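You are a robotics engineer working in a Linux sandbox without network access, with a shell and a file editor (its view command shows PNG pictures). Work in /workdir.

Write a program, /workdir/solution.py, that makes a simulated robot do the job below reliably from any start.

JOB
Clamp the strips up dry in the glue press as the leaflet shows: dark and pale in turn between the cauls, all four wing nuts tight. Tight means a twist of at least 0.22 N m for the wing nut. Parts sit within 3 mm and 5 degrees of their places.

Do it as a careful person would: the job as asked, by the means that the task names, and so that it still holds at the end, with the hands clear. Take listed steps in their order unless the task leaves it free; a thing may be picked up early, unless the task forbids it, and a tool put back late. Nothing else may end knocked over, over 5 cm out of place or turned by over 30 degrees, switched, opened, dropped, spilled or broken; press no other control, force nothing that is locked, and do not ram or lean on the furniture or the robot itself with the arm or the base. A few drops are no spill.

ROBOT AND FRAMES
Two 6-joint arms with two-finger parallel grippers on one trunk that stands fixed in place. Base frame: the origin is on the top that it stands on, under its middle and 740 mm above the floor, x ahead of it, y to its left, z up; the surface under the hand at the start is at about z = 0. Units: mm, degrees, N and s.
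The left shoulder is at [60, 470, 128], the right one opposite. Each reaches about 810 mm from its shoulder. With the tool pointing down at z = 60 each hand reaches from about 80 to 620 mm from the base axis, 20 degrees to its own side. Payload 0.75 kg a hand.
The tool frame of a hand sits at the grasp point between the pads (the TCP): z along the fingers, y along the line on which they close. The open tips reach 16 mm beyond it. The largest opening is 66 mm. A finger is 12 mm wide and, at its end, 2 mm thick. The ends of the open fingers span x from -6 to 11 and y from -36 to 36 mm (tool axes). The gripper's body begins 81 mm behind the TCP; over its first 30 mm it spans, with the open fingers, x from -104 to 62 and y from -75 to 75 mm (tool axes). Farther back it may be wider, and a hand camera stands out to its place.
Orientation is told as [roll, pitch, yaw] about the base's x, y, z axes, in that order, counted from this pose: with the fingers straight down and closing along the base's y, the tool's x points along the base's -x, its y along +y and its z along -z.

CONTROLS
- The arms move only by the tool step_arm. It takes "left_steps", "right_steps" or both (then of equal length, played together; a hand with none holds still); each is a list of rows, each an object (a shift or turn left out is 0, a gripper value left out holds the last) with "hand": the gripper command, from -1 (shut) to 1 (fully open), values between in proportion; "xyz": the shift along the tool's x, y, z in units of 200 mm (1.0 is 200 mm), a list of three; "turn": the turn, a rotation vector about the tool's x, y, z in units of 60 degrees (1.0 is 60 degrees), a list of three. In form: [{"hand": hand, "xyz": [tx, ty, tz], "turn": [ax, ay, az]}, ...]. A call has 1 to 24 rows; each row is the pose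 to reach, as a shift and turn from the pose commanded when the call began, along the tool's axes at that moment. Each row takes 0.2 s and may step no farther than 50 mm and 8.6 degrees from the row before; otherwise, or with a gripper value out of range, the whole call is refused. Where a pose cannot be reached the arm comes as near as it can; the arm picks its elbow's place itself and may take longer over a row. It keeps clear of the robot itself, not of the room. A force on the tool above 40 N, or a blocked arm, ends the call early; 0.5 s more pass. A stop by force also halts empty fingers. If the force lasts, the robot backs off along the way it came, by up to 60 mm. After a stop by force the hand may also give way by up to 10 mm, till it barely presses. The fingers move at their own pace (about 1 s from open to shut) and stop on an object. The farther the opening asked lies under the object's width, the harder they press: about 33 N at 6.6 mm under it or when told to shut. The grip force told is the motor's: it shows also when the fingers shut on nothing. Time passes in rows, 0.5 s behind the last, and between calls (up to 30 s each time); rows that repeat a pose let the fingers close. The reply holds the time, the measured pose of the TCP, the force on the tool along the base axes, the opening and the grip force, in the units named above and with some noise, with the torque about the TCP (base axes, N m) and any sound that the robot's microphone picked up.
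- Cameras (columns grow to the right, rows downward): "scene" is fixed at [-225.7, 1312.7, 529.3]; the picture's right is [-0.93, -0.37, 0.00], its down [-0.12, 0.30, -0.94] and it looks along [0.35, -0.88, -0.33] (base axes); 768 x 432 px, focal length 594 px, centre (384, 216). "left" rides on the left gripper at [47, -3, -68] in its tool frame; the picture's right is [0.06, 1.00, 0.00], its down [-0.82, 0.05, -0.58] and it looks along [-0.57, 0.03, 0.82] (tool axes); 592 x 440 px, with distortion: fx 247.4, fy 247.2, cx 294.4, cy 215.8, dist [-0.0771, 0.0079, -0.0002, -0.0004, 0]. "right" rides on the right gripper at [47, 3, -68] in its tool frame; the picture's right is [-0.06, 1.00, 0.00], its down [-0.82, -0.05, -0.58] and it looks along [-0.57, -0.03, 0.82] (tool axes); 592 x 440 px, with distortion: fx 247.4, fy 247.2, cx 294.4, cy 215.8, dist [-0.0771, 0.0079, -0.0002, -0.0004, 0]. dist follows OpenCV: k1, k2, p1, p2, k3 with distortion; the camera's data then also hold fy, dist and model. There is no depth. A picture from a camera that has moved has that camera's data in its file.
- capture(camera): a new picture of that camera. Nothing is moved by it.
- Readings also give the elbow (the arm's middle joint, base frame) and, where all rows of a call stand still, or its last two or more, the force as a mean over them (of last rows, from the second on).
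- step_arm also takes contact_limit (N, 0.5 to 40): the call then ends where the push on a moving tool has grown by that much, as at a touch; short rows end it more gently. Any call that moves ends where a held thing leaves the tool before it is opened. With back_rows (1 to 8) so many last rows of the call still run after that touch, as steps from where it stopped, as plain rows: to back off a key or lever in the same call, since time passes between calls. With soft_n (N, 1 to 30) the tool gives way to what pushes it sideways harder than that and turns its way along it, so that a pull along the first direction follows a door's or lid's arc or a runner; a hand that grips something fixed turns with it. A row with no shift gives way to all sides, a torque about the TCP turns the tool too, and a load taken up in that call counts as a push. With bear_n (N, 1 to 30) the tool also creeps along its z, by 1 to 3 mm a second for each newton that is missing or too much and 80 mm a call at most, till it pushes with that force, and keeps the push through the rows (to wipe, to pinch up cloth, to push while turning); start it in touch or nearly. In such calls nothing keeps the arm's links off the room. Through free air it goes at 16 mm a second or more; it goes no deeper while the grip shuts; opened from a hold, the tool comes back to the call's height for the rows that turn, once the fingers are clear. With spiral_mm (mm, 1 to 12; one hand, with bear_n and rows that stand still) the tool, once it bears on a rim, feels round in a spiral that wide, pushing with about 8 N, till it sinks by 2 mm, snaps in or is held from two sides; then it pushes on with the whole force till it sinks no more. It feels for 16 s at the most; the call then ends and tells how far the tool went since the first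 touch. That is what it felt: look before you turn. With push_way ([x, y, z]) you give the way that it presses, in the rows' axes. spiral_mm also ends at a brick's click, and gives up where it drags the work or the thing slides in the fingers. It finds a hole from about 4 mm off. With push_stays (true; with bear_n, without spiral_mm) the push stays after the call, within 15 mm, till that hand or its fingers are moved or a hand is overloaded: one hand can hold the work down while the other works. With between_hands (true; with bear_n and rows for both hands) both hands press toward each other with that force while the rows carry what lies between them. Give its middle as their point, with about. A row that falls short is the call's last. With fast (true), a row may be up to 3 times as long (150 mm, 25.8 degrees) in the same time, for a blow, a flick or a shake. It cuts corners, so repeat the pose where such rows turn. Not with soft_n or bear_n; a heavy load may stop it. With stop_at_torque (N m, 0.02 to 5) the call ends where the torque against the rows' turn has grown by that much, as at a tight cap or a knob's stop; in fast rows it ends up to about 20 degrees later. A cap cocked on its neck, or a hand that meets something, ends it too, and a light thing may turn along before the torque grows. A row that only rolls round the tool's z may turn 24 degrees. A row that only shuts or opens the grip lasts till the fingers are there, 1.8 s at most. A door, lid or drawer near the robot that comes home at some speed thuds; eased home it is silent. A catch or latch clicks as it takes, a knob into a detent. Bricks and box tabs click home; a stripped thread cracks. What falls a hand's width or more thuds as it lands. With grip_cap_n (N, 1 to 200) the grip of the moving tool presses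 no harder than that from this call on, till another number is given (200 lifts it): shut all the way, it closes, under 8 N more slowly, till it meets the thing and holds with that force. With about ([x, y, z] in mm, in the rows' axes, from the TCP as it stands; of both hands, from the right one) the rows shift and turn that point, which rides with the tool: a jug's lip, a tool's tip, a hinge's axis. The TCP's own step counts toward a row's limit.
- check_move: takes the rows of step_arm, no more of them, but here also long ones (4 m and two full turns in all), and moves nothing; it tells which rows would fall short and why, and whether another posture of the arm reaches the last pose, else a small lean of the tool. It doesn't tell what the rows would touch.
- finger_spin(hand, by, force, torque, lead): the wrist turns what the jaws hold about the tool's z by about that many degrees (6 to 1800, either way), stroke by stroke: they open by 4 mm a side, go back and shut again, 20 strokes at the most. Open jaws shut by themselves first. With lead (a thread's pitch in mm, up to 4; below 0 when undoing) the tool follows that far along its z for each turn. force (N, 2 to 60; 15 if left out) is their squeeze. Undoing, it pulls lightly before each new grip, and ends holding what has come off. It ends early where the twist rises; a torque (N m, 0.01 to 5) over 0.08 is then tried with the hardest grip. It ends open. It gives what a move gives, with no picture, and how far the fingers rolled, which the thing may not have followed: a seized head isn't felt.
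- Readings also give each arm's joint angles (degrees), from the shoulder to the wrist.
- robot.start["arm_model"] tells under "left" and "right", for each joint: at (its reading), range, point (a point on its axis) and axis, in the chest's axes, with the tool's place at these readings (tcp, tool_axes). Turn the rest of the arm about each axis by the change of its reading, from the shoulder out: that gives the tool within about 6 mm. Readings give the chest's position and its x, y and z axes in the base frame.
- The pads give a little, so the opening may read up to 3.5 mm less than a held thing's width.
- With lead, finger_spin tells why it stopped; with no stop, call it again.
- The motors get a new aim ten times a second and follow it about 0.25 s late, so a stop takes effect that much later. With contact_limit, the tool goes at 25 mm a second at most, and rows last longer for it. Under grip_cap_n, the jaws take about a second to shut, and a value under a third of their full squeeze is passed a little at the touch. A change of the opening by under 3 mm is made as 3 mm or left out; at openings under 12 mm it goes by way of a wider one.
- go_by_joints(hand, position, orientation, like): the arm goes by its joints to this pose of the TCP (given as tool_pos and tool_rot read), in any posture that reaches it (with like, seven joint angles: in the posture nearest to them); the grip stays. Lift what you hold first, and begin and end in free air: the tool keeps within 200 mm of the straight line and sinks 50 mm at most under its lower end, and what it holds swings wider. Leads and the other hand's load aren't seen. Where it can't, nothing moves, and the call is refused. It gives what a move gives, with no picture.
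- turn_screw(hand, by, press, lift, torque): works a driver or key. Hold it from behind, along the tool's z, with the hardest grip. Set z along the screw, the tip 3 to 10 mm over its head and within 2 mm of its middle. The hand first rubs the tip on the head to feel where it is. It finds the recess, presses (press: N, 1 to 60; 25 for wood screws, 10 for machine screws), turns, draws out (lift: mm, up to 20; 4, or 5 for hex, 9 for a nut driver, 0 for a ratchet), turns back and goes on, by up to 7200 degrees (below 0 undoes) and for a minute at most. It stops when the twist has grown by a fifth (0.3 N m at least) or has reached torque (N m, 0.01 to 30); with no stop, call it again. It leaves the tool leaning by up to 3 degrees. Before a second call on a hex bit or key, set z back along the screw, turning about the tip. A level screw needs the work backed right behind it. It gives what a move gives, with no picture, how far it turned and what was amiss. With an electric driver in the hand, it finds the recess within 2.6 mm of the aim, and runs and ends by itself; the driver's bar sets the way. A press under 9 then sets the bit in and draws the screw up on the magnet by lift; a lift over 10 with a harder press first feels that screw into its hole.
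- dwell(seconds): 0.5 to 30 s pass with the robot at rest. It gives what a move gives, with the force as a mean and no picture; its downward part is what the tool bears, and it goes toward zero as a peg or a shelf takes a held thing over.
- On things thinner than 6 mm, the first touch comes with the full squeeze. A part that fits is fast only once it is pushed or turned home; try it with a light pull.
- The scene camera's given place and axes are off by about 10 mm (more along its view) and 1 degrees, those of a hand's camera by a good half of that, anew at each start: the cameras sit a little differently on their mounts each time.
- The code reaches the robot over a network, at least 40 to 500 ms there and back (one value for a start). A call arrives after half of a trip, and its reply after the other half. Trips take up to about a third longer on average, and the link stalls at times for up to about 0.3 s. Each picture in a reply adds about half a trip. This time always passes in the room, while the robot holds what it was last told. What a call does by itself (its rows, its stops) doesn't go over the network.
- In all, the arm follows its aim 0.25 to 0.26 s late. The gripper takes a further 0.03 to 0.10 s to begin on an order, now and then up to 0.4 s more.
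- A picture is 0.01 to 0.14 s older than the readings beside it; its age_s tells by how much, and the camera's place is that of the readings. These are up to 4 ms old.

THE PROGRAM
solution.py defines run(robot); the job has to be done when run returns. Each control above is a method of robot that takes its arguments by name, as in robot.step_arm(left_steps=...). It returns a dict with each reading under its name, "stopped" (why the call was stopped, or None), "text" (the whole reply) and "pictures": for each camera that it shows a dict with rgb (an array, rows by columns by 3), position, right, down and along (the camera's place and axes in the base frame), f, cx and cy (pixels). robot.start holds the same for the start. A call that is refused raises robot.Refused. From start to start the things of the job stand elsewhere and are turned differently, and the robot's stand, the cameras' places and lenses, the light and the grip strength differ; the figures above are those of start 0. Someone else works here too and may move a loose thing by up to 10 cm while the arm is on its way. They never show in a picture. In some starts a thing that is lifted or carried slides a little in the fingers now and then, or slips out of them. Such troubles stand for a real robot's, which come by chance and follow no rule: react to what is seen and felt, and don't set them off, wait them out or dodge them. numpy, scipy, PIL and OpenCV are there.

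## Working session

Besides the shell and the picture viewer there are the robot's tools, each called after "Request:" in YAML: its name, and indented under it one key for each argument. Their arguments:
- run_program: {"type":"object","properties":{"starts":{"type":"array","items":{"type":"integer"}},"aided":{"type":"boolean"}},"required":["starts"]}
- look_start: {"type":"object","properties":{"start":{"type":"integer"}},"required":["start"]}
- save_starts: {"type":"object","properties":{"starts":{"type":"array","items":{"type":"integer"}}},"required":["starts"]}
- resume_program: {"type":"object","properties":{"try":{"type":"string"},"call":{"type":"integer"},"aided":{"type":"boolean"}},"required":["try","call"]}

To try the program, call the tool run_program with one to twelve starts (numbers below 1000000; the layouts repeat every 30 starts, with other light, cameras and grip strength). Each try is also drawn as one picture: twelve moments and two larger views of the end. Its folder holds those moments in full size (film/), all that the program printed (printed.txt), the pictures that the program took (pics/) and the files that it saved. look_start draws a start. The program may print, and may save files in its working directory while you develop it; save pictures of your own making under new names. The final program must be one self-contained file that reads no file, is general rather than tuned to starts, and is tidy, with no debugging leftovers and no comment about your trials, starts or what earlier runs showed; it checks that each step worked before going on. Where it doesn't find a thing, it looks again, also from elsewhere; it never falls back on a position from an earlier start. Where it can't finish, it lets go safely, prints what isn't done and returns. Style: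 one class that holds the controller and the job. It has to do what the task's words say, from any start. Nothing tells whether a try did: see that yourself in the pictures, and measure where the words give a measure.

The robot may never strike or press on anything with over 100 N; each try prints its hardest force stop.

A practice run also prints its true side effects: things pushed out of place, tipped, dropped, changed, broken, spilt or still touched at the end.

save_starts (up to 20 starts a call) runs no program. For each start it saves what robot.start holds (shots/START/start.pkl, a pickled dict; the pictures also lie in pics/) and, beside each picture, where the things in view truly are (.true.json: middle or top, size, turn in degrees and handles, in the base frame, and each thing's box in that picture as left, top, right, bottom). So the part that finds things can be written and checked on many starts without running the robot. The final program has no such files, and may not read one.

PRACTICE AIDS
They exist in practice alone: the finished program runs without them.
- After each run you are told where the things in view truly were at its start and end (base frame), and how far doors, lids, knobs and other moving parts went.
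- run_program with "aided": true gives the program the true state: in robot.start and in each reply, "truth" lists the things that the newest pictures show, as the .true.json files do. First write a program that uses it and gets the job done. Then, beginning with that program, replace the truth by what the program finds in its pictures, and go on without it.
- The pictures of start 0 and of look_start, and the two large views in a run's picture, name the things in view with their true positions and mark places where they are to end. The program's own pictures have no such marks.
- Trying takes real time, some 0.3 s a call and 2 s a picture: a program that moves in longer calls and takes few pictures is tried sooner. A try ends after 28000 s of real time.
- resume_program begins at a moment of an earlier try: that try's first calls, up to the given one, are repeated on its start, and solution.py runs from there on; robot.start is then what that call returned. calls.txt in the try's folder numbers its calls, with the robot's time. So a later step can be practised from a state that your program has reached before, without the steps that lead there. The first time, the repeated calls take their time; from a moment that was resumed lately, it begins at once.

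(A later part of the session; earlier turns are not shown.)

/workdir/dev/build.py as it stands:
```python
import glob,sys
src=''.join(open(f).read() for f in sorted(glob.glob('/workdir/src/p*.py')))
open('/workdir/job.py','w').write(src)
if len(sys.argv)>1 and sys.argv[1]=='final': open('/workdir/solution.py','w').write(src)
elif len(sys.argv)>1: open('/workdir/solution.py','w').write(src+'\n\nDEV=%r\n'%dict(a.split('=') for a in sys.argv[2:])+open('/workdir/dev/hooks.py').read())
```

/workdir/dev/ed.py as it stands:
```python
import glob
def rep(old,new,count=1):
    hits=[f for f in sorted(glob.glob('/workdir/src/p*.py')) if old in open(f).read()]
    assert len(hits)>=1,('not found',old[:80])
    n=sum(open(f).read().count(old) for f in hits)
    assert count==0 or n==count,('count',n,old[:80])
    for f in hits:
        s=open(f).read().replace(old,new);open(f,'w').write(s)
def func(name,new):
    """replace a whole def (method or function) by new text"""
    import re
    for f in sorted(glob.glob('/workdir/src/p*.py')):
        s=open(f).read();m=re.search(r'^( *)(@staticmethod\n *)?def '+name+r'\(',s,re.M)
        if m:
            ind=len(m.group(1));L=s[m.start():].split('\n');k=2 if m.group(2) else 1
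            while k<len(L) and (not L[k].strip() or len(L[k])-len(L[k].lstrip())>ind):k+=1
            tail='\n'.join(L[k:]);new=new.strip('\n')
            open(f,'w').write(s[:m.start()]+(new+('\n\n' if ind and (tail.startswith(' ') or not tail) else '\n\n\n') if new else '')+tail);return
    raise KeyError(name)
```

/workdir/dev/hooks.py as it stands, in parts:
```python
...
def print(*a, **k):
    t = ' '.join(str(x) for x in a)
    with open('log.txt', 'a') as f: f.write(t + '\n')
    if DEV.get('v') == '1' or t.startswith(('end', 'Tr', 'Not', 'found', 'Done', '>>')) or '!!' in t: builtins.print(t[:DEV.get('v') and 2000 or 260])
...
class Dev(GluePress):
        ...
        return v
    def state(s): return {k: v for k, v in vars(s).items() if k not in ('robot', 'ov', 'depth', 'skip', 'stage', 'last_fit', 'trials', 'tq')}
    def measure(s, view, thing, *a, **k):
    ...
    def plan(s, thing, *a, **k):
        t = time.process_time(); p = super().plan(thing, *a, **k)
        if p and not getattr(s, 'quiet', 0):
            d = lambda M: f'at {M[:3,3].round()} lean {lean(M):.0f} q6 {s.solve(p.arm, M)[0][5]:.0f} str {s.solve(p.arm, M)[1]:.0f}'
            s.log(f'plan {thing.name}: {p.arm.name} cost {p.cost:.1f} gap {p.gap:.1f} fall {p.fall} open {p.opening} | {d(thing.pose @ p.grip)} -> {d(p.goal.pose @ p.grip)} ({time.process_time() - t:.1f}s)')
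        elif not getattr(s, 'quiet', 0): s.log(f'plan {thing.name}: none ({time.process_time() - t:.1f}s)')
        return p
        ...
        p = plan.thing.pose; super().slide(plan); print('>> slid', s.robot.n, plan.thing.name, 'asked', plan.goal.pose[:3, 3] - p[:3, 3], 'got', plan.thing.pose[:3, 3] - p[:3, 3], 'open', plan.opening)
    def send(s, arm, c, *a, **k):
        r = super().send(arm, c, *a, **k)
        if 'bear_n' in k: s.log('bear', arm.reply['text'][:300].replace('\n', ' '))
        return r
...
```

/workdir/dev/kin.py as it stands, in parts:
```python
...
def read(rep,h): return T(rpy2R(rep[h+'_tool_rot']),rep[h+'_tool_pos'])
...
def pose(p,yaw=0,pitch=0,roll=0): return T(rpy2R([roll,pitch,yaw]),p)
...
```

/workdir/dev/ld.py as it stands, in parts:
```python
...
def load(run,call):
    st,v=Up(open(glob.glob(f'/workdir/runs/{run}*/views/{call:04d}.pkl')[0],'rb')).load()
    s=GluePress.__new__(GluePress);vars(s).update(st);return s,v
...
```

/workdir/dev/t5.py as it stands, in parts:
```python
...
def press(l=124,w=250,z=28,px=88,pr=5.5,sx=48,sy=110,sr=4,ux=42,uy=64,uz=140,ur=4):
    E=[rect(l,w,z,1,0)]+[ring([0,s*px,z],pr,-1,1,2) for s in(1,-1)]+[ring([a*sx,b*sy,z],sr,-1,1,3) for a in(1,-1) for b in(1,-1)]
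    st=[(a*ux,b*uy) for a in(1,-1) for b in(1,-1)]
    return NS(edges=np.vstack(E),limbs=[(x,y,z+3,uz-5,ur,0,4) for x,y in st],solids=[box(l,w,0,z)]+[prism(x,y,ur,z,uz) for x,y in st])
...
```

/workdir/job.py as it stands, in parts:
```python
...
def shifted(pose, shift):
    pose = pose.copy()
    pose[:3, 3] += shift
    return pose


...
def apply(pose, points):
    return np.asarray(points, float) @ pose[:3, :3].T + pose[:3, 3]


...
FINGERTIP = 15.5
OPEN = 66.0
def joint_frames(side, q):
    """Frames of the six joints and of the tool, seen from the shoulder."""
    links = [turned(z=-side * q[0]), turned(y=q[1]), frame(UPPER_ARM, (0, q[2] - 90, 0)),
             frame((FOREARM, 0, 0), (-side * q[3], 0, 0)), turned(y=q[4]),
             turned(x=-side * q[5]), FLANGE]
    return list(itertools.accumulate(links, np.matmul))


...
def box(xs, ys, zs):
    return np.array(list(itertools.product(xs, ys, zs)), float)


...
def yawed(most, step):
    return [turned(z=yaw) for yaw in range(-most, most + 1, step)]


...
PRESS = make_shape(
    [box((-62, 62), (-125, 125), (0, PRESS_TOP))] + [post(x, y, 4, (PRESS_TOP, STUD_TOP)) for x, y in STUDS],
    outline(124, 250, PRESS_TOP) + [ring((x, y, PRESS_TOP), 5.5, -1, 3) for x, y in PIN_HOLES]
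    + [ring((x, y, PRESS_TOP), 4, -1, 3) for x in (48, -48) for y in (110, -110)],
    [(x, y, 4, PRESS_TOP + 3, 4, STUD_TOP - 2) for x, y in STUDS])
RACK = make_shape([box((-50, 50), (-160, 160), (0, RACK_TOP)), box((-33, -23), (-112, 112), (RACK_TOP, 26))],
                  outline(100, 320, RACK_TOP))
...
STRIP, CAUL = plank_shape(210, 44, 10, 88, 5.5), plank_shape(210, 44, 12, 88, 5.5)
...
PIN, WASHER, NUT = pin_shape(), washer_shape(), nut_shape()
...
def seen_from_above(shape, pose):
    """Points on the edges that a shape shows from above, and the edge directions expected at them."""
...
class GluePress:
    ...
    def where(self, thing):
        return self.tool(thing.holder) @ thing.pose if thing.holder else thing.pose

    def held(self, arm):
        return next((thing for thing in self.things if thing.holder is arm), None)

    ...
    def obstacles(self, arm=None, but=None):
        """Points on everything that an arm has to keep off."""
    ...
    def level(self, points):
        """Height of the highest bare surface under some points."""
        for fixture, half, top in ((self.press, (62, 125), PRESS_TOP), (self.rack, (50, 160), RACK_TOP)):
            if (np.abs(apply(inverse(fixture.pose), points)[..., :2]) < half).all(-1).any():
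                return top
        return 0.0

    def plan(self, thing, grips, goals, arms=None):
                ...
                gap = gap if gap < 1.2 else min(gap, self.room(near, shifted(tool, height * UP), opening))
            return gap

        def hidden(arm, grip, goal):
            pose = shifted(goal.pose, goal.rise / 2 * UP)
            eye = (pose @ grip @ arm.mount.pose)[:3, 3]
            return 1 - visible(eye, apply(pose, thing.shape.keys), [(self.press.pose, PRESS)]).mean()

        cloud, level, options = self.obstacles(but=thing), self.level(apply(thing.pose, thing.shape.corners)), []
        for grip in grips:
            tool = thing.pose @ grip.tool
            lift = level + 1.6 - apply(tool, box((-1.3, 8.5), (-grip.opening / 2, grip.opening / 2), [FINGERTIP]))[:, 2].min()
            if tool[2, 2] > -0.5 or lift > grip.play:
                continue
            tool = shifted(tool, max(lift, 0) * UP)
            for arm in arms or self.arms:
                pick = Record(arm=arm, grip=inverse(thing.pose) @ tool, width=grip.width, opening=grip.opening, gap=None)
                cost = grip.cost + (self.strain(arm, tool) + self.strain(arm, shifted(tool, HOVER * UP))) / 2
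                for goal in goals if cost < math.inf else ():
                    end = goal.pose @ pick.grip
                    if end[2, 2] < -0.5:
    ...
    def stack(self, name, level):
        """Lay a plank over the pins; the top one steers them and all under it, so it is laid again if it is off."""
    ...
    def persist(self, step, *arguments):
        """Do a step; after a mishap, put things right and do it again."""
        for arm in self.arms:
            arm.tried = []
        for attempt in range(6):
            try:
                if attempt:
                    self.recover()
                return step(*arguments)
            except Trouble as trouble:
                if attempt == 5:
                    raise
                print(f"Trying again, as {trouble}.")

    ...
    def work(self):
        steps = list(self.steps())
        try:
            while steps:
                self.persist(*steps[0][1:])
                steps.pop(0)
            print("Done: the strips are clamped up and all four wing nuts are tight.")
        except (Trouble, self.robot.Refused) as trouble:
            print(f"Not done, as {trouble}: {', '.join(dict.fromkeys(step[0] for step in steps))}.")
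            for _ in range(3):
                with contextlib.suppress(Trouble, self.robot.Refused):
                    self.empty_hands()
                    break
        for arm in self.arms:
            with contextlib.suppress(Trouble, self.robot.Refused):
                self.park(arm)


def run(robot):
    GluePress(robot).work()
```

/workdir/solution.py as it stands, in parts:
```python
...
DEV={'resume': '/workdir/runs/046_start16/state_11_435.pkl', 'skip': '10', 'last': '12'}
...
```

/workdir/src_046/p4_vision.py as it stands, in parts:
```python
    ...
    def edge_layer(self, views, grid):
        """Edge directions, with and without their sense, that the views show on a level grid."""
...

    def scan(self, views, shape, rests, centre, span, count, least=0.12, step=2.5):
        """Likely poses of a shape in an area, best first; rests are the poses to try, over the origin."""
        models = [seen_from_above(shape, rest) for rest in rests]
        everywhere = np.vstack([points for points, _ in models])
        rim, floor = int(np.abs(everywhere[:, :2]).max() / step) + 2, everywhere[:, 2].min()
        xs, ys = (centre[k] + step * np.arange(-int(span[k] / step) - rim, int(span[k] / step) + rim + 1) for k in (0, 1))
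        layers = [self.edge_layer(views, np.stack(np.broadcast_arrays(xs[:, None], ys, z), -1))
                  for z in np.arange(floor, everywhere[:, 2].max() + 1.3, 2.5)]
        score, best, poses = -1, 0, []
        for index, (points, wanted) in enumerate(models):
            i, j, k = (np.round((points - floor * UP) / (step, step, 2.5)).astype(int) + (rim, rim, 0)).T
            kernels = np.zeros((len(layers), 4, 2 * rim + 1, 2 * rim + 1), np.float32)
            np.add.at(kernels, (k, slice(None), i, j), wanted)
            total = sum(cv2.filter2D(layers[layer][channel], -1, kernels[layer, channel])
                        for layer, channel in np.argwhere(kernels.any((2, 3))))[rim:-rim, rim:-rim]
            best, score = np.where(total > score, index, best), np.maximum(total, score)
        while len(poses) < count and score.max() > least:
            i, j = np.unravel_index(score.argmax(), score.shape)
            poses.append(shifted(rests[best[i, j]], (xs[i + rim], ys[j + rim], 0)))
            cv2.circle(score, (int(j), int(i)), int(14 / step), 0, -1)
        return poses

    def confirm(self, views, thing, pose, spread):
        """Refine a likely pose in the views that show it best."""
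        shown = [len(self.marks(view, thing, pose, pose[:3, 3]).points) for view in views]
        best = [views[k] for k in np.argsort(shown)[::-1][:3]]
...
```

```bash
cd /workdir/dev; python3 - <<'EOF'
s=open('hooks.py').read()
s=s.replace('''    def send(s, arm, c, *a, **k):
        r = super().send(arm, c, *a, **k)
''','''    fuse = None; dropped = ()
    def pick(s, plan):
        s.fuse = None; super().pick(plan)
        lo, hi = map(int, DEV.get('dropat', '2-22').split('-')); rng = np.random.default_rng(abs(int(s.press.pose[1, 3] * 1000)) + s.robot.n + int(DEV.get('seed', 0)))
        if 'drop' in DEV and s.stage not in s.dropped and lo <= s.stage <= hi and rng.random() < float(DEV['drop']):
            s.dropped += (s.stage,); s.fuse = rng.uniform(*map(float, DEV.get('way', '50-220').split('-')))
    def send(s, arm, c, *a, **k):
        if s.fuse is not None and s.held(arm):
            P = np.array([joint_frames(arm.side, q)[-1][:3, 3] for q in [arm.command, *c]]); way = np.linalg.norm(np.diff(P, axis=0), axis=1).cumsum()
            if way[-1] > s.fuse and len(c) > 3:
                i = min(int(np.searchsorted(way, s.fuse)), len(c) - 2); s.fuse = None; t = s.held(arm)
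                if i: super().send(arm, c[:i], *a, **k)
                print('>> DROP', s.robot.n, t.name, 'at', s.where(t)[:3, 3].round(), 'from', t.plan.origin[:3, 3].round())
                super().send(arm, c[i:i + 2], min(OPEN, arm.width + 14)); super().send(arm, [arm.command] * 3); super().send(arm, [arm.command], 0)
                return True
            s.fuse -= way[-1]
        r = super().send(arm, c, *a, **k)
''')
s=s.replace("'trials', 'tq')","'trials', 'tq', 'fuse')")
open('hooks.py','w').write(s)
from ed import *
rep('''        cloud, level, options = self.obstacles(but=thing), self.level(apply(thing.pose, thing.shape.corners)), []
        for grip in grips:
            tool = thing.pose @ grip.tool
            lift = level + 1.6 - apply(tool, box((-1.3, 8.5), (-grip.opening / 2, grip.opening / 2), [FINGERTIP]))[:, 2].min()
''','''        cloud, options = self.obstacles(but=thing), []
        for grip in grips:
            tool = thing.pose @ grip.tool
            tips = apply(tool, box((-1.3, 8.5), (-grip.opening / 2, grip.opening / 2), [FINGERTIP]))
            lift = self.level(tips) + 1.6 - tips[:, 2].min()
''')
rep('''            except Trouble as trouble:
                if attempt == 5:''','''            except (Trouble, self.robot.Refused) as trouble:
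                if attempt == 5:''')
EOF
python3 build.py dev drop=0.6 views=1 last=22
```

```text
(no output)
```

Request:
run_program:
  starts: [31,34,43]

```text
start 31: the program ran to its end; ended at 2003 s after 622 calls; force stops 0; side effects: none; picture: runs/050_start31/film.png
truly, at the start (base frame, mm): green caul middle [256.0, 131.0, 6.0], turned 3.0 degrees; dark strip middle [341.0, 204.0, 5.0], turned 1.0 degrees; pale strip middle [338.0, -310.0, 5.0], turned 0.0 degrees; dark strip middle [334.0, 282.0, 5.0], turned 0.0 degrees; pale strip middle [336.0, -382.0, 5.0], turned 6.0 degrees; dark strip middle [341.0, 460.0, 5.0], turned 16.0 degrees; pale strip middle [349.0, -506.0, 5.0], turned -9.0 degrees; green caul middle [335.0, -235.0, 6.0], turned 5.0 degrees; cross batten middle [394.0, -121.0, 8.0], turned 106.0 degrees; cross batten middle [501.0, -361.0, 8.0], turned 90.0 degrees; guide pin middle [498.0, 90.0, 54.0], turned -90.0 degrees; guide pin middle [498.0, -190.0, 54.0], turned -90.0 degrees; wide washer middle [470.0, 43.0, 28.0], turned -90.0 degrees; wide washer middle [470.0, -19.0, 28.0], turned -90.0 degrees; wide washer middle [470.0, -81.0, 28.0], turned -90.0 degrees; wide washer middle [470.0, -143.0, 28.0], turned -90.0 degrees
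truly, at the end (base frame, mm): green caul middle [256.0, 131.0, 6.0], turned 3.0 degrees; dark strip middle [341.0, 204.0, 5.0], turned 1.0 degrees; pale strip middle [338.0, -310.0, 5.0], turned 0.0 degrees; dark strip middle [334.0, 282.0, 5.0], turned 0.0 degrees; pale strip middle [336.0, -382.0, 5.0], turned 6.0 degrees; dark strip middle [341.0, 460.0, 5.0], turned 16.0 degrees; pale strip middle [349.0, -506.0, 5.0], turned -9.0 degrees; green caul middle [335.0, -235.0, 6.0], turned 5.0 degrees; cross batten middle [394.0, -121.0, 8.0], turned 106.0 degrees; cross batten middle [501.0, -361.0, 8.0], turned 90.0 degrees; guide pin middle [293.0, 38.0, 57.0], turned -120.0 degrees; guide pin middle [320.0, -160.0, 79.0], turned -120.0 degrees; wide washer middle [470.0, 43.0, 28.0], turned -90.0 degrees; wide washer middle [470.0, -19.0, 28.0], turned -90.0 degrees; wide washer middle [470.0, -81.0, 28.0], turned -90.0 degrees; wide washer middle [470.0, -143.0, 28.0], turned -90.0 degrees
>> DROP 109 guide pin at [ 317. -161.  146.] from [ 495. -194.   53.]
Trying again, as the right arm was stopped.
Trying again, as a guide pin is lost.
Trying again, as a guide pin is lost.
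Trying again, as a guide pin is lost.
Trying again, as a guide pin is lost.
Not done, as a guide pin is lost: guide pins, stack of cauls and strips, cross battens, washers, wing nuts, tightening.
end: stage 3 call 622 pics 263 wall 2183 cpu 1483

start 34: the program ran to its end; ended at 2121 s after 691 calls; force stops 0; side effects: none; picture: runs/050_start34/film.png
truly, at the start (base frame, mm): green caul middle [321.0, 190.0, 6.0], turned 0.0 degrees; dark strip middle [288.0, 253.0, 5.0], turned -1.0 degrees; pale strip middle [294.0, -244.0, 5.0], turned 1.0 degrees; dark strip middle [217.0, 328.0, 5.0], turned -7.0 degrees; pale strip middle [174.0, -326.0, 5.0], turned -8.0 degrees; dark strip middle [312.0, 431.0, 5.0], turned -2.0 degrees; pale strip middle [274.0, -484.0, 5.0], turned 89.0 degrees; green caul middle [205.0, -158.0, 6.0], turned -10.0 degrees; cross batten middle [364.0, 82.0, 8.0], turned -87.0 degrees; cross batten middle [358.0, -99.0, 8.0], turned -97.0 degrees; guide pin middle [455.0, 130.0, 54.0], turned -89.0 degrees; guide pin middle [458.0, -149.0, 54.0], turned -89.0 degrees; wide washer middle [427.0, 83.0, 28.0], turned -89.0 degrees; wide washer middle [428.0, 21.0, 28.0], turned -89.0 degrees; wide washer middle [429.0, -41.0, 28.0], turned -89.0 degrees; wide washer middle [429.0, -103.0, 28.0], turned -89.0 degrees
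truly, at the end (base frame, mm): green caul middle [321.0, 190.0, 6.0], turned 0.0 degrees; dark strip middle [288.0, 253.0, 5.0], turned -1.0 degrees; pale strip middle [294.0, -244.0, 5.0], turned 1.0 degrees; dark strip middle [217.0, 328.0, 5.0], turned -7.0 degrees; pale strip middle [174.0, -326.0, 5.0], turned -8.0 degrees; dark strip middle [312.0, 431.0, 5.0], turned -2.0 degrees; pale strip middle [274.0, -484.0, 5.0], turned 89.0 degrees; green caul middle [205.0, -158.0, 6.0], turned -10.0 degrees; cross batten middle [364.0, 82.0, 8.0], turned -87.0 degrees; cross batten middle [358.0, -99.0, 8.0], turned -97.0 degrees; guide pin middle [533.0, 181.0, 41.0], turned -138.0 degrees; guide pin middle [243.0, 88.0, 57.0], turned -90.0 degrees; wide washer middle [427.0, 83.0, 28.0], turned -89.0 degrees; wide washer middle [428.0, 21.0, 28.0], turned -89.0 degrees; wide washer middle [429.0, -41.0, 28.0], turned -89.0 degrees; wide washer middle [429.0, -103.0, 28.0], turned -89.0 degrees
>> DROP 79 guide pin at [371. 105. 121.] from [455. 130.  53.]
Trying again, as the left arm was stopped.
found guide pin 95 moved [  97.2    78.98 -119.67] lean 90 placed False
>> DROP 137 guide pin at [417. 182. 247.] from [418. 181.  17.]
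   [138] !! None | ['heard: thud']
Trying again, as the left arm was stopped.
Trying again, as a guide pin is lost.
Trying again, as a guide pin is lost.
Trying again, as a guide pin is lost.
Trying again, as a guide pin is lost.
Not done, as a guide pin is lost: guide pins, stack of cauls and strips, cross battens, washers, wing nuts, tightening.
end: stage 3 call 691 pics 282 wall 2287 cpu 1550

start 43: the program ran to its end; ended at 1634 s after 744 calls; force stops 0; side effects: none; picture: runs/050_start43/film.png
truly, at the start (base frame, mm): green caul middle [169.0, 89.0, 6.0], turned 0.0 degrees; dark strip middle [244.0, 158.0, 5.0], turned 2.0 degrees; pale strip middle [280.0, -357.0, 5.0], turned 4.0 degrees; dark strip middle [182.0, 267.0, 5.0], turned 8.0 degrees; pale strip middle [363.0, -464.0, 5.0], turned 10.0 degrees; dark strip middle [424.0, 313.0, 5.0], turned -174.0 degrees; pale strip middle [263.0, -576.0, 5.0], turned 162.0 degrees; green caul middle [264.0, -287.0, 6.0], turned -2.0 degrees; cross batten middle [331.0, 12.0, 8.0], turned -86.0 degrees; cross batten middle [338.0, -146.0, 8.0], turned -109.0 degrees; guide pin middle [448.0, 40.0, 54.0], turned -90.0 degrees; guide pin middle [448.0, -240.0, 54.0], turned -90.0 degrees; wide washer middle [420.0, -7.0, 28.0], turned -90.0 degrees; wide washer middle [420.0, -69.0, 28.0], turned -90.0 degrees; wide washer middle [420.0, -131.0, 28.0], turned -90.0 degrees; wide washer middle [420.0, -193.0, 28.0], turned -90.0 degrees
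truly, at the end (base frame, mm): green caul middle [244.0, -100.0, 34.0], turned 90.0 degrees; dark strip middle [244.0, -100.0, 45.0], turned -90.0 degrees; pale strip middle [244.0, -100.0, 55.0], turned -90.0 degrees; dark strip middle [245.0, -101.0, 65.0], turned -90.0 degrees; pale strip middle [244.0, -99.0, 75.0], turned 90.0 degrees; dark strip middle [245.0, -99.0, 85.0], turned -90.0 degrees; pale strip middle [245.0, -101.0, 95.0], turned -90.0 degrees; green caul middle [245.0, -101.0, 106.0], turned -90.0 degrees; cross batten middle [242.0, -35.0, 120.0], turned 0.0 degrees; cross batten middle [243.0, -164.0, 120.0], turned 0.0 degrees; guide pin middle [244.0, -188.0, 57.0], turned -101.0 degrees; wide washer middle [439.0, -10.0, 29.0], turned -106.0 degrees; wide washer middle [202.0, -36.0, 130.0], turned -153.0 degrees; wide washer middle [325.0, -54.0, 2.0], turned -155.0 degrees; wide washer middle [284.0, -36.0, 129.0], turned -153.0 degrees; wing nut middle [470.0, -7.0, 30.0], turned 0.0 degrees
>> DROP 133 green caul at [ 265. -286.   81.] from [ 266. -288.    6.]
Trying again, as the right arm was stopped.
found green caul 145 moved [  -0.08    1.21 -124.29] lean 2 placed False
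>> DROP 215 pale strip at [ 312. -301.   85.] from [ 281. -358.    5.]
Trying again, as the right arm was stopped.
found pale strip 227 moved [-11.1  -39.92 -99.9 ] lean 6 placed False
>> DROP 306 pale strip at [ 392. -309.  112.] from [ 364. -466.    5.]
Trying again, as the right arm was stopped.
found pale strip 318 moved [  16.16  -60.95 -121.22] lean 11 placed False
>> DROP 355 dark strip at [432. 306.  71.] from [430. 312.   5.]
Trying again, as the left arm was stopped.
found dark strip 367 moved [-12.95  53.05 -85.37] lean 2 placed False
>> DROP 440 green caul at [ 265. -286.  104.] from [ 265. -285.    6.]
   [441] !! None | ['heard: thud']
Trying again, as the right arm was stopped.
found green caul 452 moved [  -0.17   -0.86 -154.8 ] lean 2 placed False
>> DROP 489 cross batten at [334.  12. 113.] from [334.  12.   8.]
Trying again, as the left arm was stopped.
found cross batten 501 moved [  -0.77    0.26 -166.83] lean 2 placed False
>> slid 535 cross batten asked [13.34 -7.68 -0.06] got [ 5.63 -3.47  0.11] open 40
>> DROP 548 cross batten at [ 347. -149.  113.] from [ 345. -150.    8.]
Trying again, as the right arm was stopped.
found cross batten 560 moved [  -1.74    3.7  -169.13] lean 0 placed False
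>> slid 567 cross batten asked [  7.72 -13.08  -0.37] got [ 0.53 -0.52  0.15] open 40
>> DROP 624 washer at [424.  -9. 121.] from [423.  -9.  28.]
Trying again, as the left arm was stopped.
found washer 649 moved [  40.56    6.16 -107.11] lean 46 placed False
>> DROP 688 washer at [328. -55. 158.] from [ 422. -132.   28.]
   [689] !! None | ['heard: thud']
Trying again, as the right arm was stopped.
found washer 704 moved [  13.75   -8.03 -169.84] lean 1 placed False
Trying again, as there is no way to take a washer.
Trying again, as there is no way to take a washer.
Trying again, as there is no way to take a washer.
Trying again, as there is no way to take a washer.
Trying again, as there is no way to take a washer.
Not done, as there is no way to take a washer: washers, wing nuts, tightening.
end: stage 17 call 744 pics 202 wall 1238 cpu 555
```

```bash
cd /workdir/dev; ls ../runs/050_start*/state*; grep -v settle ../runs/050_start43/log.txt | awk '{n=$0; sub(/^ *\[/,"",n); n=n+0; if (n>=624) print substr($0,1,170)}' | grep -v held | head -60
```

```text
../runs/050_start31/state_01_67.pkl
../runs/050_start31/state_02_112.pkl
../runs/050_start31/state_02_213.pkl
../runs/050_start31/state_02_313.pkl
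../runs/050_start31/state_02_418.pkl
../runs/050_start31/state_02_518.pkl
../runs/050_start31/state_02_98.pkl
../runs/050_start34/state_01_65.pkl
../runs/050_start34/state_01_82.pkl
../runs/050_start34/state_02_124.pkl
../runs/050_start34/state_02_140.pkl
../runs/050_start34/state_02_249.pkl
../runs/050_start34/state_02_348.pkl
../runs/050_start34/state_02_461.pkl
../runs/050_start34/state_02_566.pkl
../runs/050_start43/state_01_69.pkl
../runs/050_start43/state_02_96.pkl
../runs/050_start43/state_03_121.pkl
../runs/050_start43/state_03_136.pkl
../runs/050_start43/state_04_170.pkl
../runs/050_start43/state_05_202.pkl
../runs/050_start43/state_05_218.pkl
../runs/050_start43/state_06_261.pkl
../runs/050_start43/state_07_294.pkl
../runs/050_start43/state_07_309.pkl
../runs/050_start43/state_08_342.pkl
../runs/050_start43/state_08_358.pkl
../runs/050_start43/state_09_400.pkl
../runs/050_start43/state_10_425.pkl
../runs/050_start43/state_10_443.pkl
../runs/050_start43/state_11_476.pkl
../runs/050_start43/state_11_492.pkl
../runs/050_start43/state_12_527.pkl
../runs/050_start43/state_12_551.pkl
../runs/050_start43/state_13_599.pkl
../runs/050_start43/state_14_609.pkl
../runs/050_start43/state_14_627.pkl
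../runs/050_start43/state_15_675.pkl
../runs/050_start43/state_15_691.pkl
../runs/050_start43/state_16_730.pkl
../runs/050_start43/state_16_732.pkl
../runs/050_start43/state_16_734.pkl
../runs/050_start43/state_16_736.pkl
../runs/050_start43/state_16_738.pkl
   [627] recover
   [630] find_again washer [401.97 -16.91 134.81]
   [645] identify washer 0.53 n102 [443.69 -10.83  26.89] lean 25 roll 25 [142.  147.5 148.5]
   [645] identify washer 0.60 n118 [440.62 -11.11  30.1 ] lean 26 roll 25 [140.5 145.5 145.5]
   [645] identify washer 0.57 n60 [294.22   9.05  27.65] lean 6 roll -5 [121.5 111.   96. ]
   [649] identify washer 0.65 n75 [442.53 -10.75  27.7 ] lean 46 roll 41 [112.  121.  127.5]
   [649] plan washer: right cost 1.0 gap 5.7 fall 0.0 open 38 | at [426. -67.  40.] lean 0 q6 -12 str 555 -> at [208. -36. 142.] lean 0 q6 71 str 504 (3.4s)
   [652] see washer: ok 0.86 n70 twist [-1.13 -0.37  0.03 -0.02 -0.02 -0.  ]
   [654] see washer: ok 0.84 n82 twist [-0.02 -0.01  0.15  0.07 -0.1  -0.  ]
   [661] grip 25.8 force 33.0
   [671] poke True off [ 1.11 -0.04 -3.68] lean 0.3
   [675] see washer: ok 0.75 n72 twist [ 0.27 -0.01  0.79 -0.01  0.39 -0.01]
   [675] seated washer [-41.75  64.   130.28] lean 0.4
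   [675] plan washer: right cost 2.1 gap 4.2 fall 0.0 open 38 | at [ 421. -129.   40.] lean 0 q6 -77 str 510 -> at [292. -37. 142.] lean 0 q6 62 str 534 (4.4s)
   [678] see washer: ok 0.86 n70 twist [-1.39 -0.17  0.05 -0.01  0.02 -0.  ]
   [680] see washer: ok 0.86 n81 twist [-0.03 -0.13  0.11  0.09  0.04 -0.  ]
   [685] grip 25.8 force 33.4
   [689] !! None | ['heard: thud']
   [691] recover
   [694] find_again washer [314.2  -46.51 171.71]
   [700] identify washer 0.87 n90 [327.99 -54.43   1.85] lean 1 roll -0 [150. 152. 152.]
   [700] identify washer 0.87 n91 [328.   -54.63   2.49] lean 2 roll -1 [150. 152. 153.]
   [700] identify washer 0.53 n78 [294.21   9.85  27.06] lean 2 roll -2 [115.  104.5  92. ]
   [704] identify washer 0.87 n81 [327.95 -54.53   1.87] lean 1 roll 0 [156.5 162.5 163. ]
   [704] plan washer: none (1.1s)
   [704] plan washer: right cost 3.1 gap 3.9 fall 0.0 open 38 | at [ 423. -194.   41.] lean 20 q6 -37 str 407 -> at [287. -37. 142.] lean 20 q6 75 str 502 (4.8s)
   [707] see washer: ok 0.86 n73 twist [-1.5  -0.19  0.07  0.04 -0.06 -0.  ]
   [709] see washer: ok 0.86 n79 twist [ 0.03 -0.01  0.15 -0.03 -0.02 -0.  ]
   [713] grip 25.8 force 33.3
   [726] poke True off [ 0.55 -0.22 -3.61] lean 0.1
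   [730] see washer: ok 0.78 n62 twist [-0.55  0.31  0.21 -0.   -0.4   0.01]
   [730] seated washer [ 41.51  64.27 129.69] lean 0.3
   [730] plan washer: none (1.0s)
   [730] plan washer: none (0.7s)
   [730] recover
   [732] plan washer: none (1.0s)
   [732] plan washer: none (0.6s)
   [732] recover
   [734] plan washer: none (1.0s)
   [734] plan washer: none (0.6s)
   [734] recover
   [736] plan washer: none (0.9s)
   [736] plan washer: none (0.6s)
   [736] recover
   [738] plan washer: none (0.9s)
   [738] plan washer: none (0.6s)
   [738] recover
   [740] plan washer: none (0.9s)
   [740] plan washer: none (0.6s)
```

```bash
cd /workdir/dev; python3 - <<'EOF'
import cv2,glob,numpy as np
def g(run,calls): 
    F=sorted(glob.glob(f'/workdir/runs/{run}/ov/*.jpg'));out=[]
    for c in calls:
        f=min(F,key=lambda f:abs(int(f[-8:-4])-c));im=cv2.resize(cv2.imread(f),None,fx=.48,fy=.48,interpolation=cv2.INTER_AREA);cv2.putText(im,run[-2:]+':'+f[-8:-4],(5,20),0,.6,(0,255,255),2);out.append(im)
    return np.hstack(out)
cv2.imwrite('/workdir/v/m.png',np.vstack([g('050_start31',(117,119,121)),g('050_start34',(144,146,148)),g('050_start43',(649,700,704))]))
EOF
```

```text
(no output)
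```

View /workdir/v/m.png

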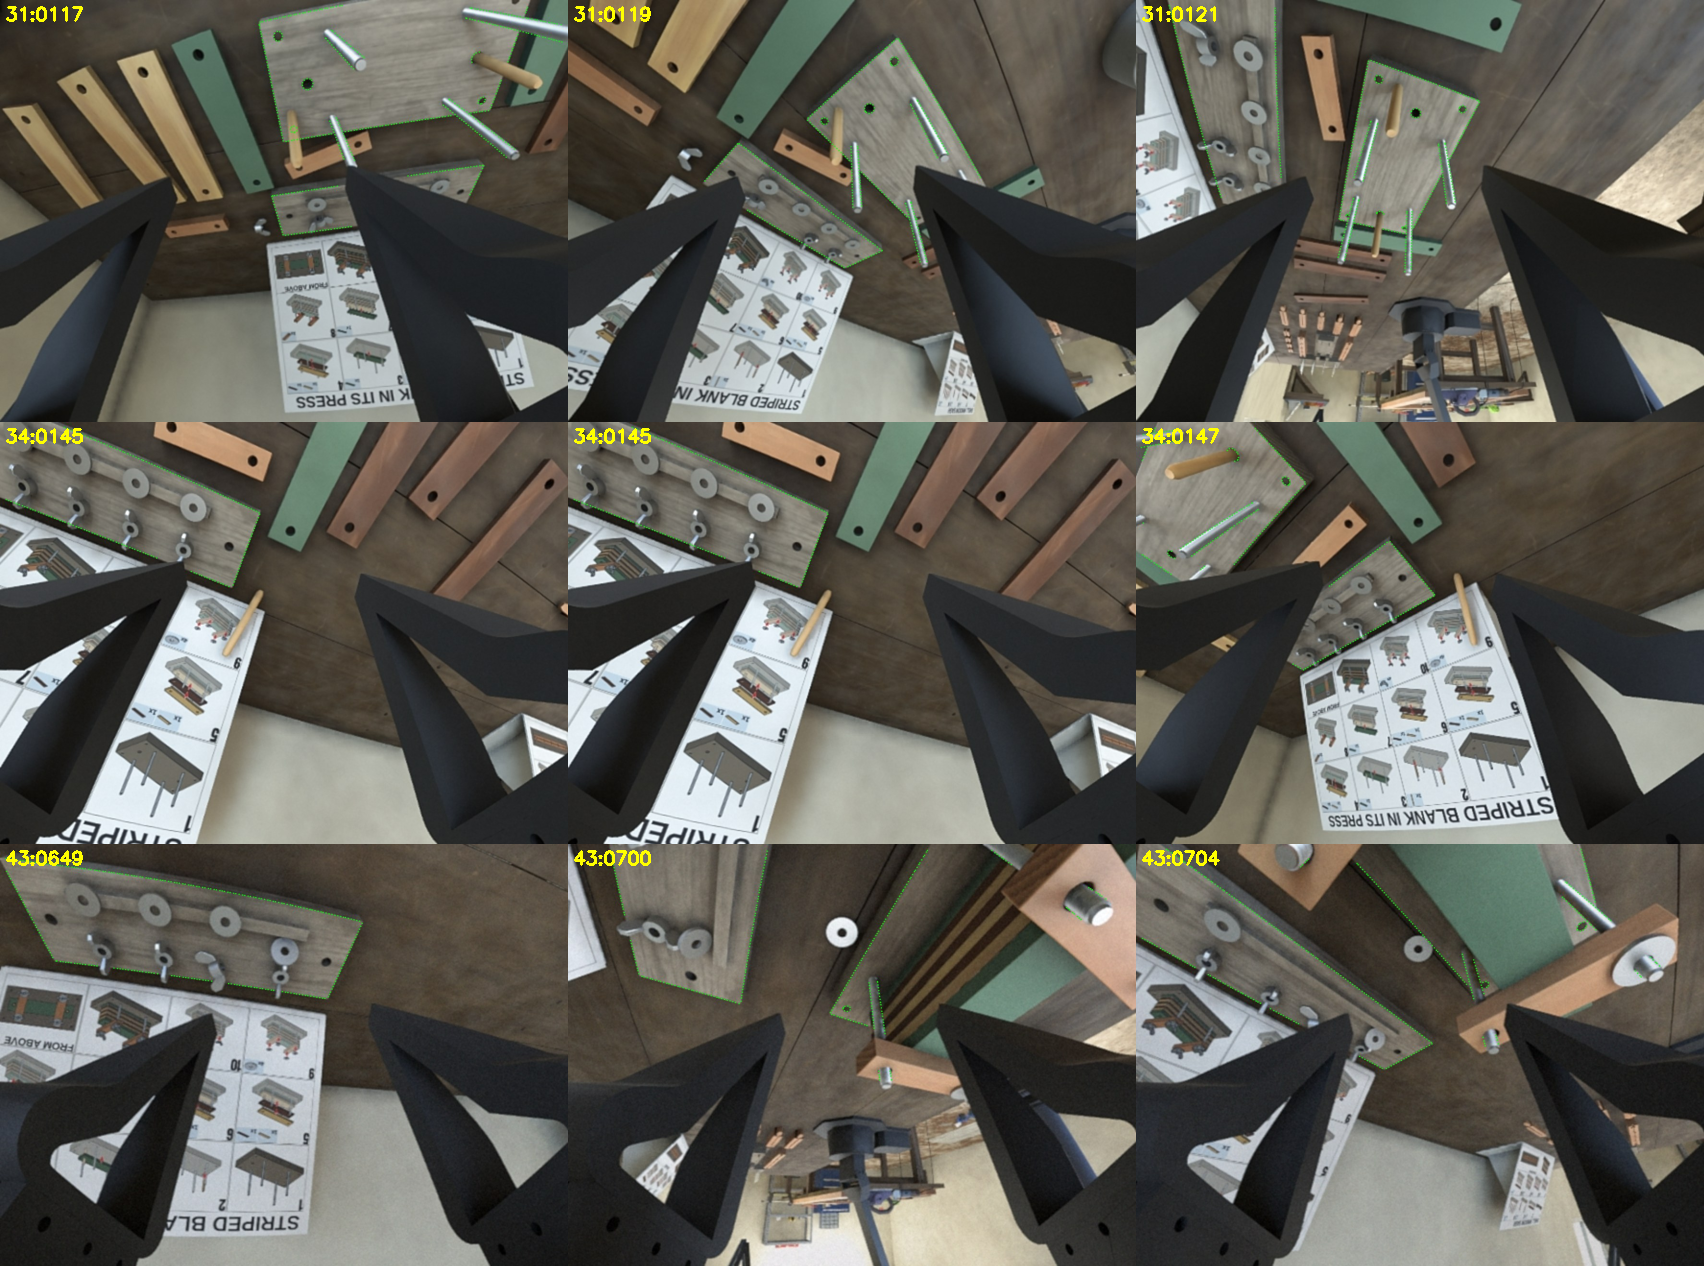

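```bash
cd /workdir/dev; python3 - <<'EOF'
from ed import *
func('scan','''
    def scan(self, views, shape, rests, centre, span, count, least=0.12, step=2.5):
        """Likely poses of a shape in an area, best first; rests are the poses to try, over the origin."""
        rim = int(shape.radius / step) + 2
        xs, ys = (middle + step * np.arange(-int(half / step) - rim, int(half / step) + rim + 1)
                  for middle, half in zip(centre, span))
        rows, columns = len(xs) - 2 * rim, len(ys) - 2 * rim
        layers, score, best, poses = {}, -1, 0, []
        for index, rest in enumerate(rests):
            points, wanted = seen_from_above(shape, rest)
            total = np.zeros((rows, columns), np.float32)
            for (i, j, k), weights in zip(np.round(points / (step, step, 2.5)).astype(int) + (rim, rim, 0), wanted):
                if k not in layers:
                    grid = np.stack(np.broadcast_arrays(xs[:, None], ys, 2.5 * k), -1)
                    layers[k] = self.edge_layer(views, grid)
                for layer, weight in zip(layers[k], weights):
                    if weight:
                        cv2.scaleAdd(layer[i:i + rows, j:j + columns], weight, total, total)
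            best, score = np.where(total > score, index, best), np.maximum(total, score)
        while len(poses) < count and score.max() > least:
            i, j = np.unravel_index(score.argmax(), score.shape)
            poses.append(shifted(rests[best[i, j]], (xs[i + rim], ys[j + rim], 0)))
            cv2.circle(score, (int(j), int(i)), int(14 / step), 0, -1)
        return poses
''')
EOF
cat > y5.py <<'EOF'
exec(open('ld.py').read())
import time
def views(run,calls):
    s,v=load(run,calls[-1]); V=[]
    for c in calls:
        _,w=load(run,c); w.arm=next(a for a in s.arms if a.name==w.arm.name); V.append(w)
    s.random=np.random.default_rng(0)
    return s,V
if __name__=='__main__':
    s,V=views('050_start31',(117,119,121))
    for shape,rests,span,step in ((STRIP,STRIP.rests,(300,680),2.5),(PIN,PIN.rests,(130,130),1.25),(NUT,NUT.rests,(130,130),1.25),(PRESS,yawed(21,3),(180,280),4),(RACK,yawed(20,2),(100,150),2.5)):
        s.things=[t for t in s.things if t.shape not in (STRIP,CAUL,RACK)]
        t=time.process_time(); P=s.scan(V,shape,rests,(400,-160),span,3,0.1,step); print(time.process_time()-t,shape.radius,[p[:3,3].round() for p in P])
EOF
ls ../runs/050_start31/views | sed -n 20,45p | tr '\n' ' '; python3 y5.py; cd ..; cp -r src /tmp/src_new; cp src_046/p4_vision.py src/; cd dev; python3 y5.py; cp /tmp/src_new/p4_vision.py ../src/; rm -r /tmp/src_new
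```

```text
0135.pkl 0137.pkl 0139.pkl 0141.pkl 0143.pkl 0145.pkl 0148.pkl 0151.pkl 0153.pkl 0155.pkl 0157.pkl 0159.pkl 0161.pkl 0163.pkl 0166.pkl 0169.pkl 0171.pkl 0173.pkl 0175.pkl 0177.pkl 0179.pkl 0182.pkl 0185.pkl 0187.pkl 0189.pkl 0191.pkl 0.56268918 107.39646176667088 [array([ 332., -312.,    5.]), array([ 330., -238.,    5.]), array([ 330., -382.,    5.])]
0.542104103 51.11320768646789 [array([ 449., -140.,    5.]), array([ 448., -102.,    5.]), array([ 450., -122.,    5.])]
1.3608243669999998 24.43358344574123 [array([ 525., -262.,    9.]), array([ 342., -286.,    0.]), array([ 420., -232.,   13.])]
1.979441065 156.44348020930755 [array([288., -52.,   0.]), array([292., -76.,   0.]), array([ 288., -128.,    0.])]
0.11027242100000034 168.13387523042465 [array([495., -55.,   0.]), array([495., -95.,   0.]), array([495., -72.,   0.])]
1.330915996 107.39646176667088 [array([ 332., -312.,    5.]), array([ 330., -238.,    5.]), array([ 330., -382.,    5.])]
3.0647996750000006 51.11320768646789 [array([ 449., -140.,    5.]), array([ 448., -102.,    5.]), array([ 450., -122.,    5.])]
19.212703273000002 24.43358344574123 [array([ 525., -262.,    9.]), array([ 342., -286.,    0.]), array([ 420., -232.,   13.])]
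2.338684184999998 156.44348020930755 [array([292., -52.,   0.]), array([280., -48.,   0.]), array([288., -76.,   0.])]
0.25147773599999823 168.13387523042465 [array([495., -55.,   0.]), array([495., -95.,   0.]), array([495., -70.,   0.])]
```

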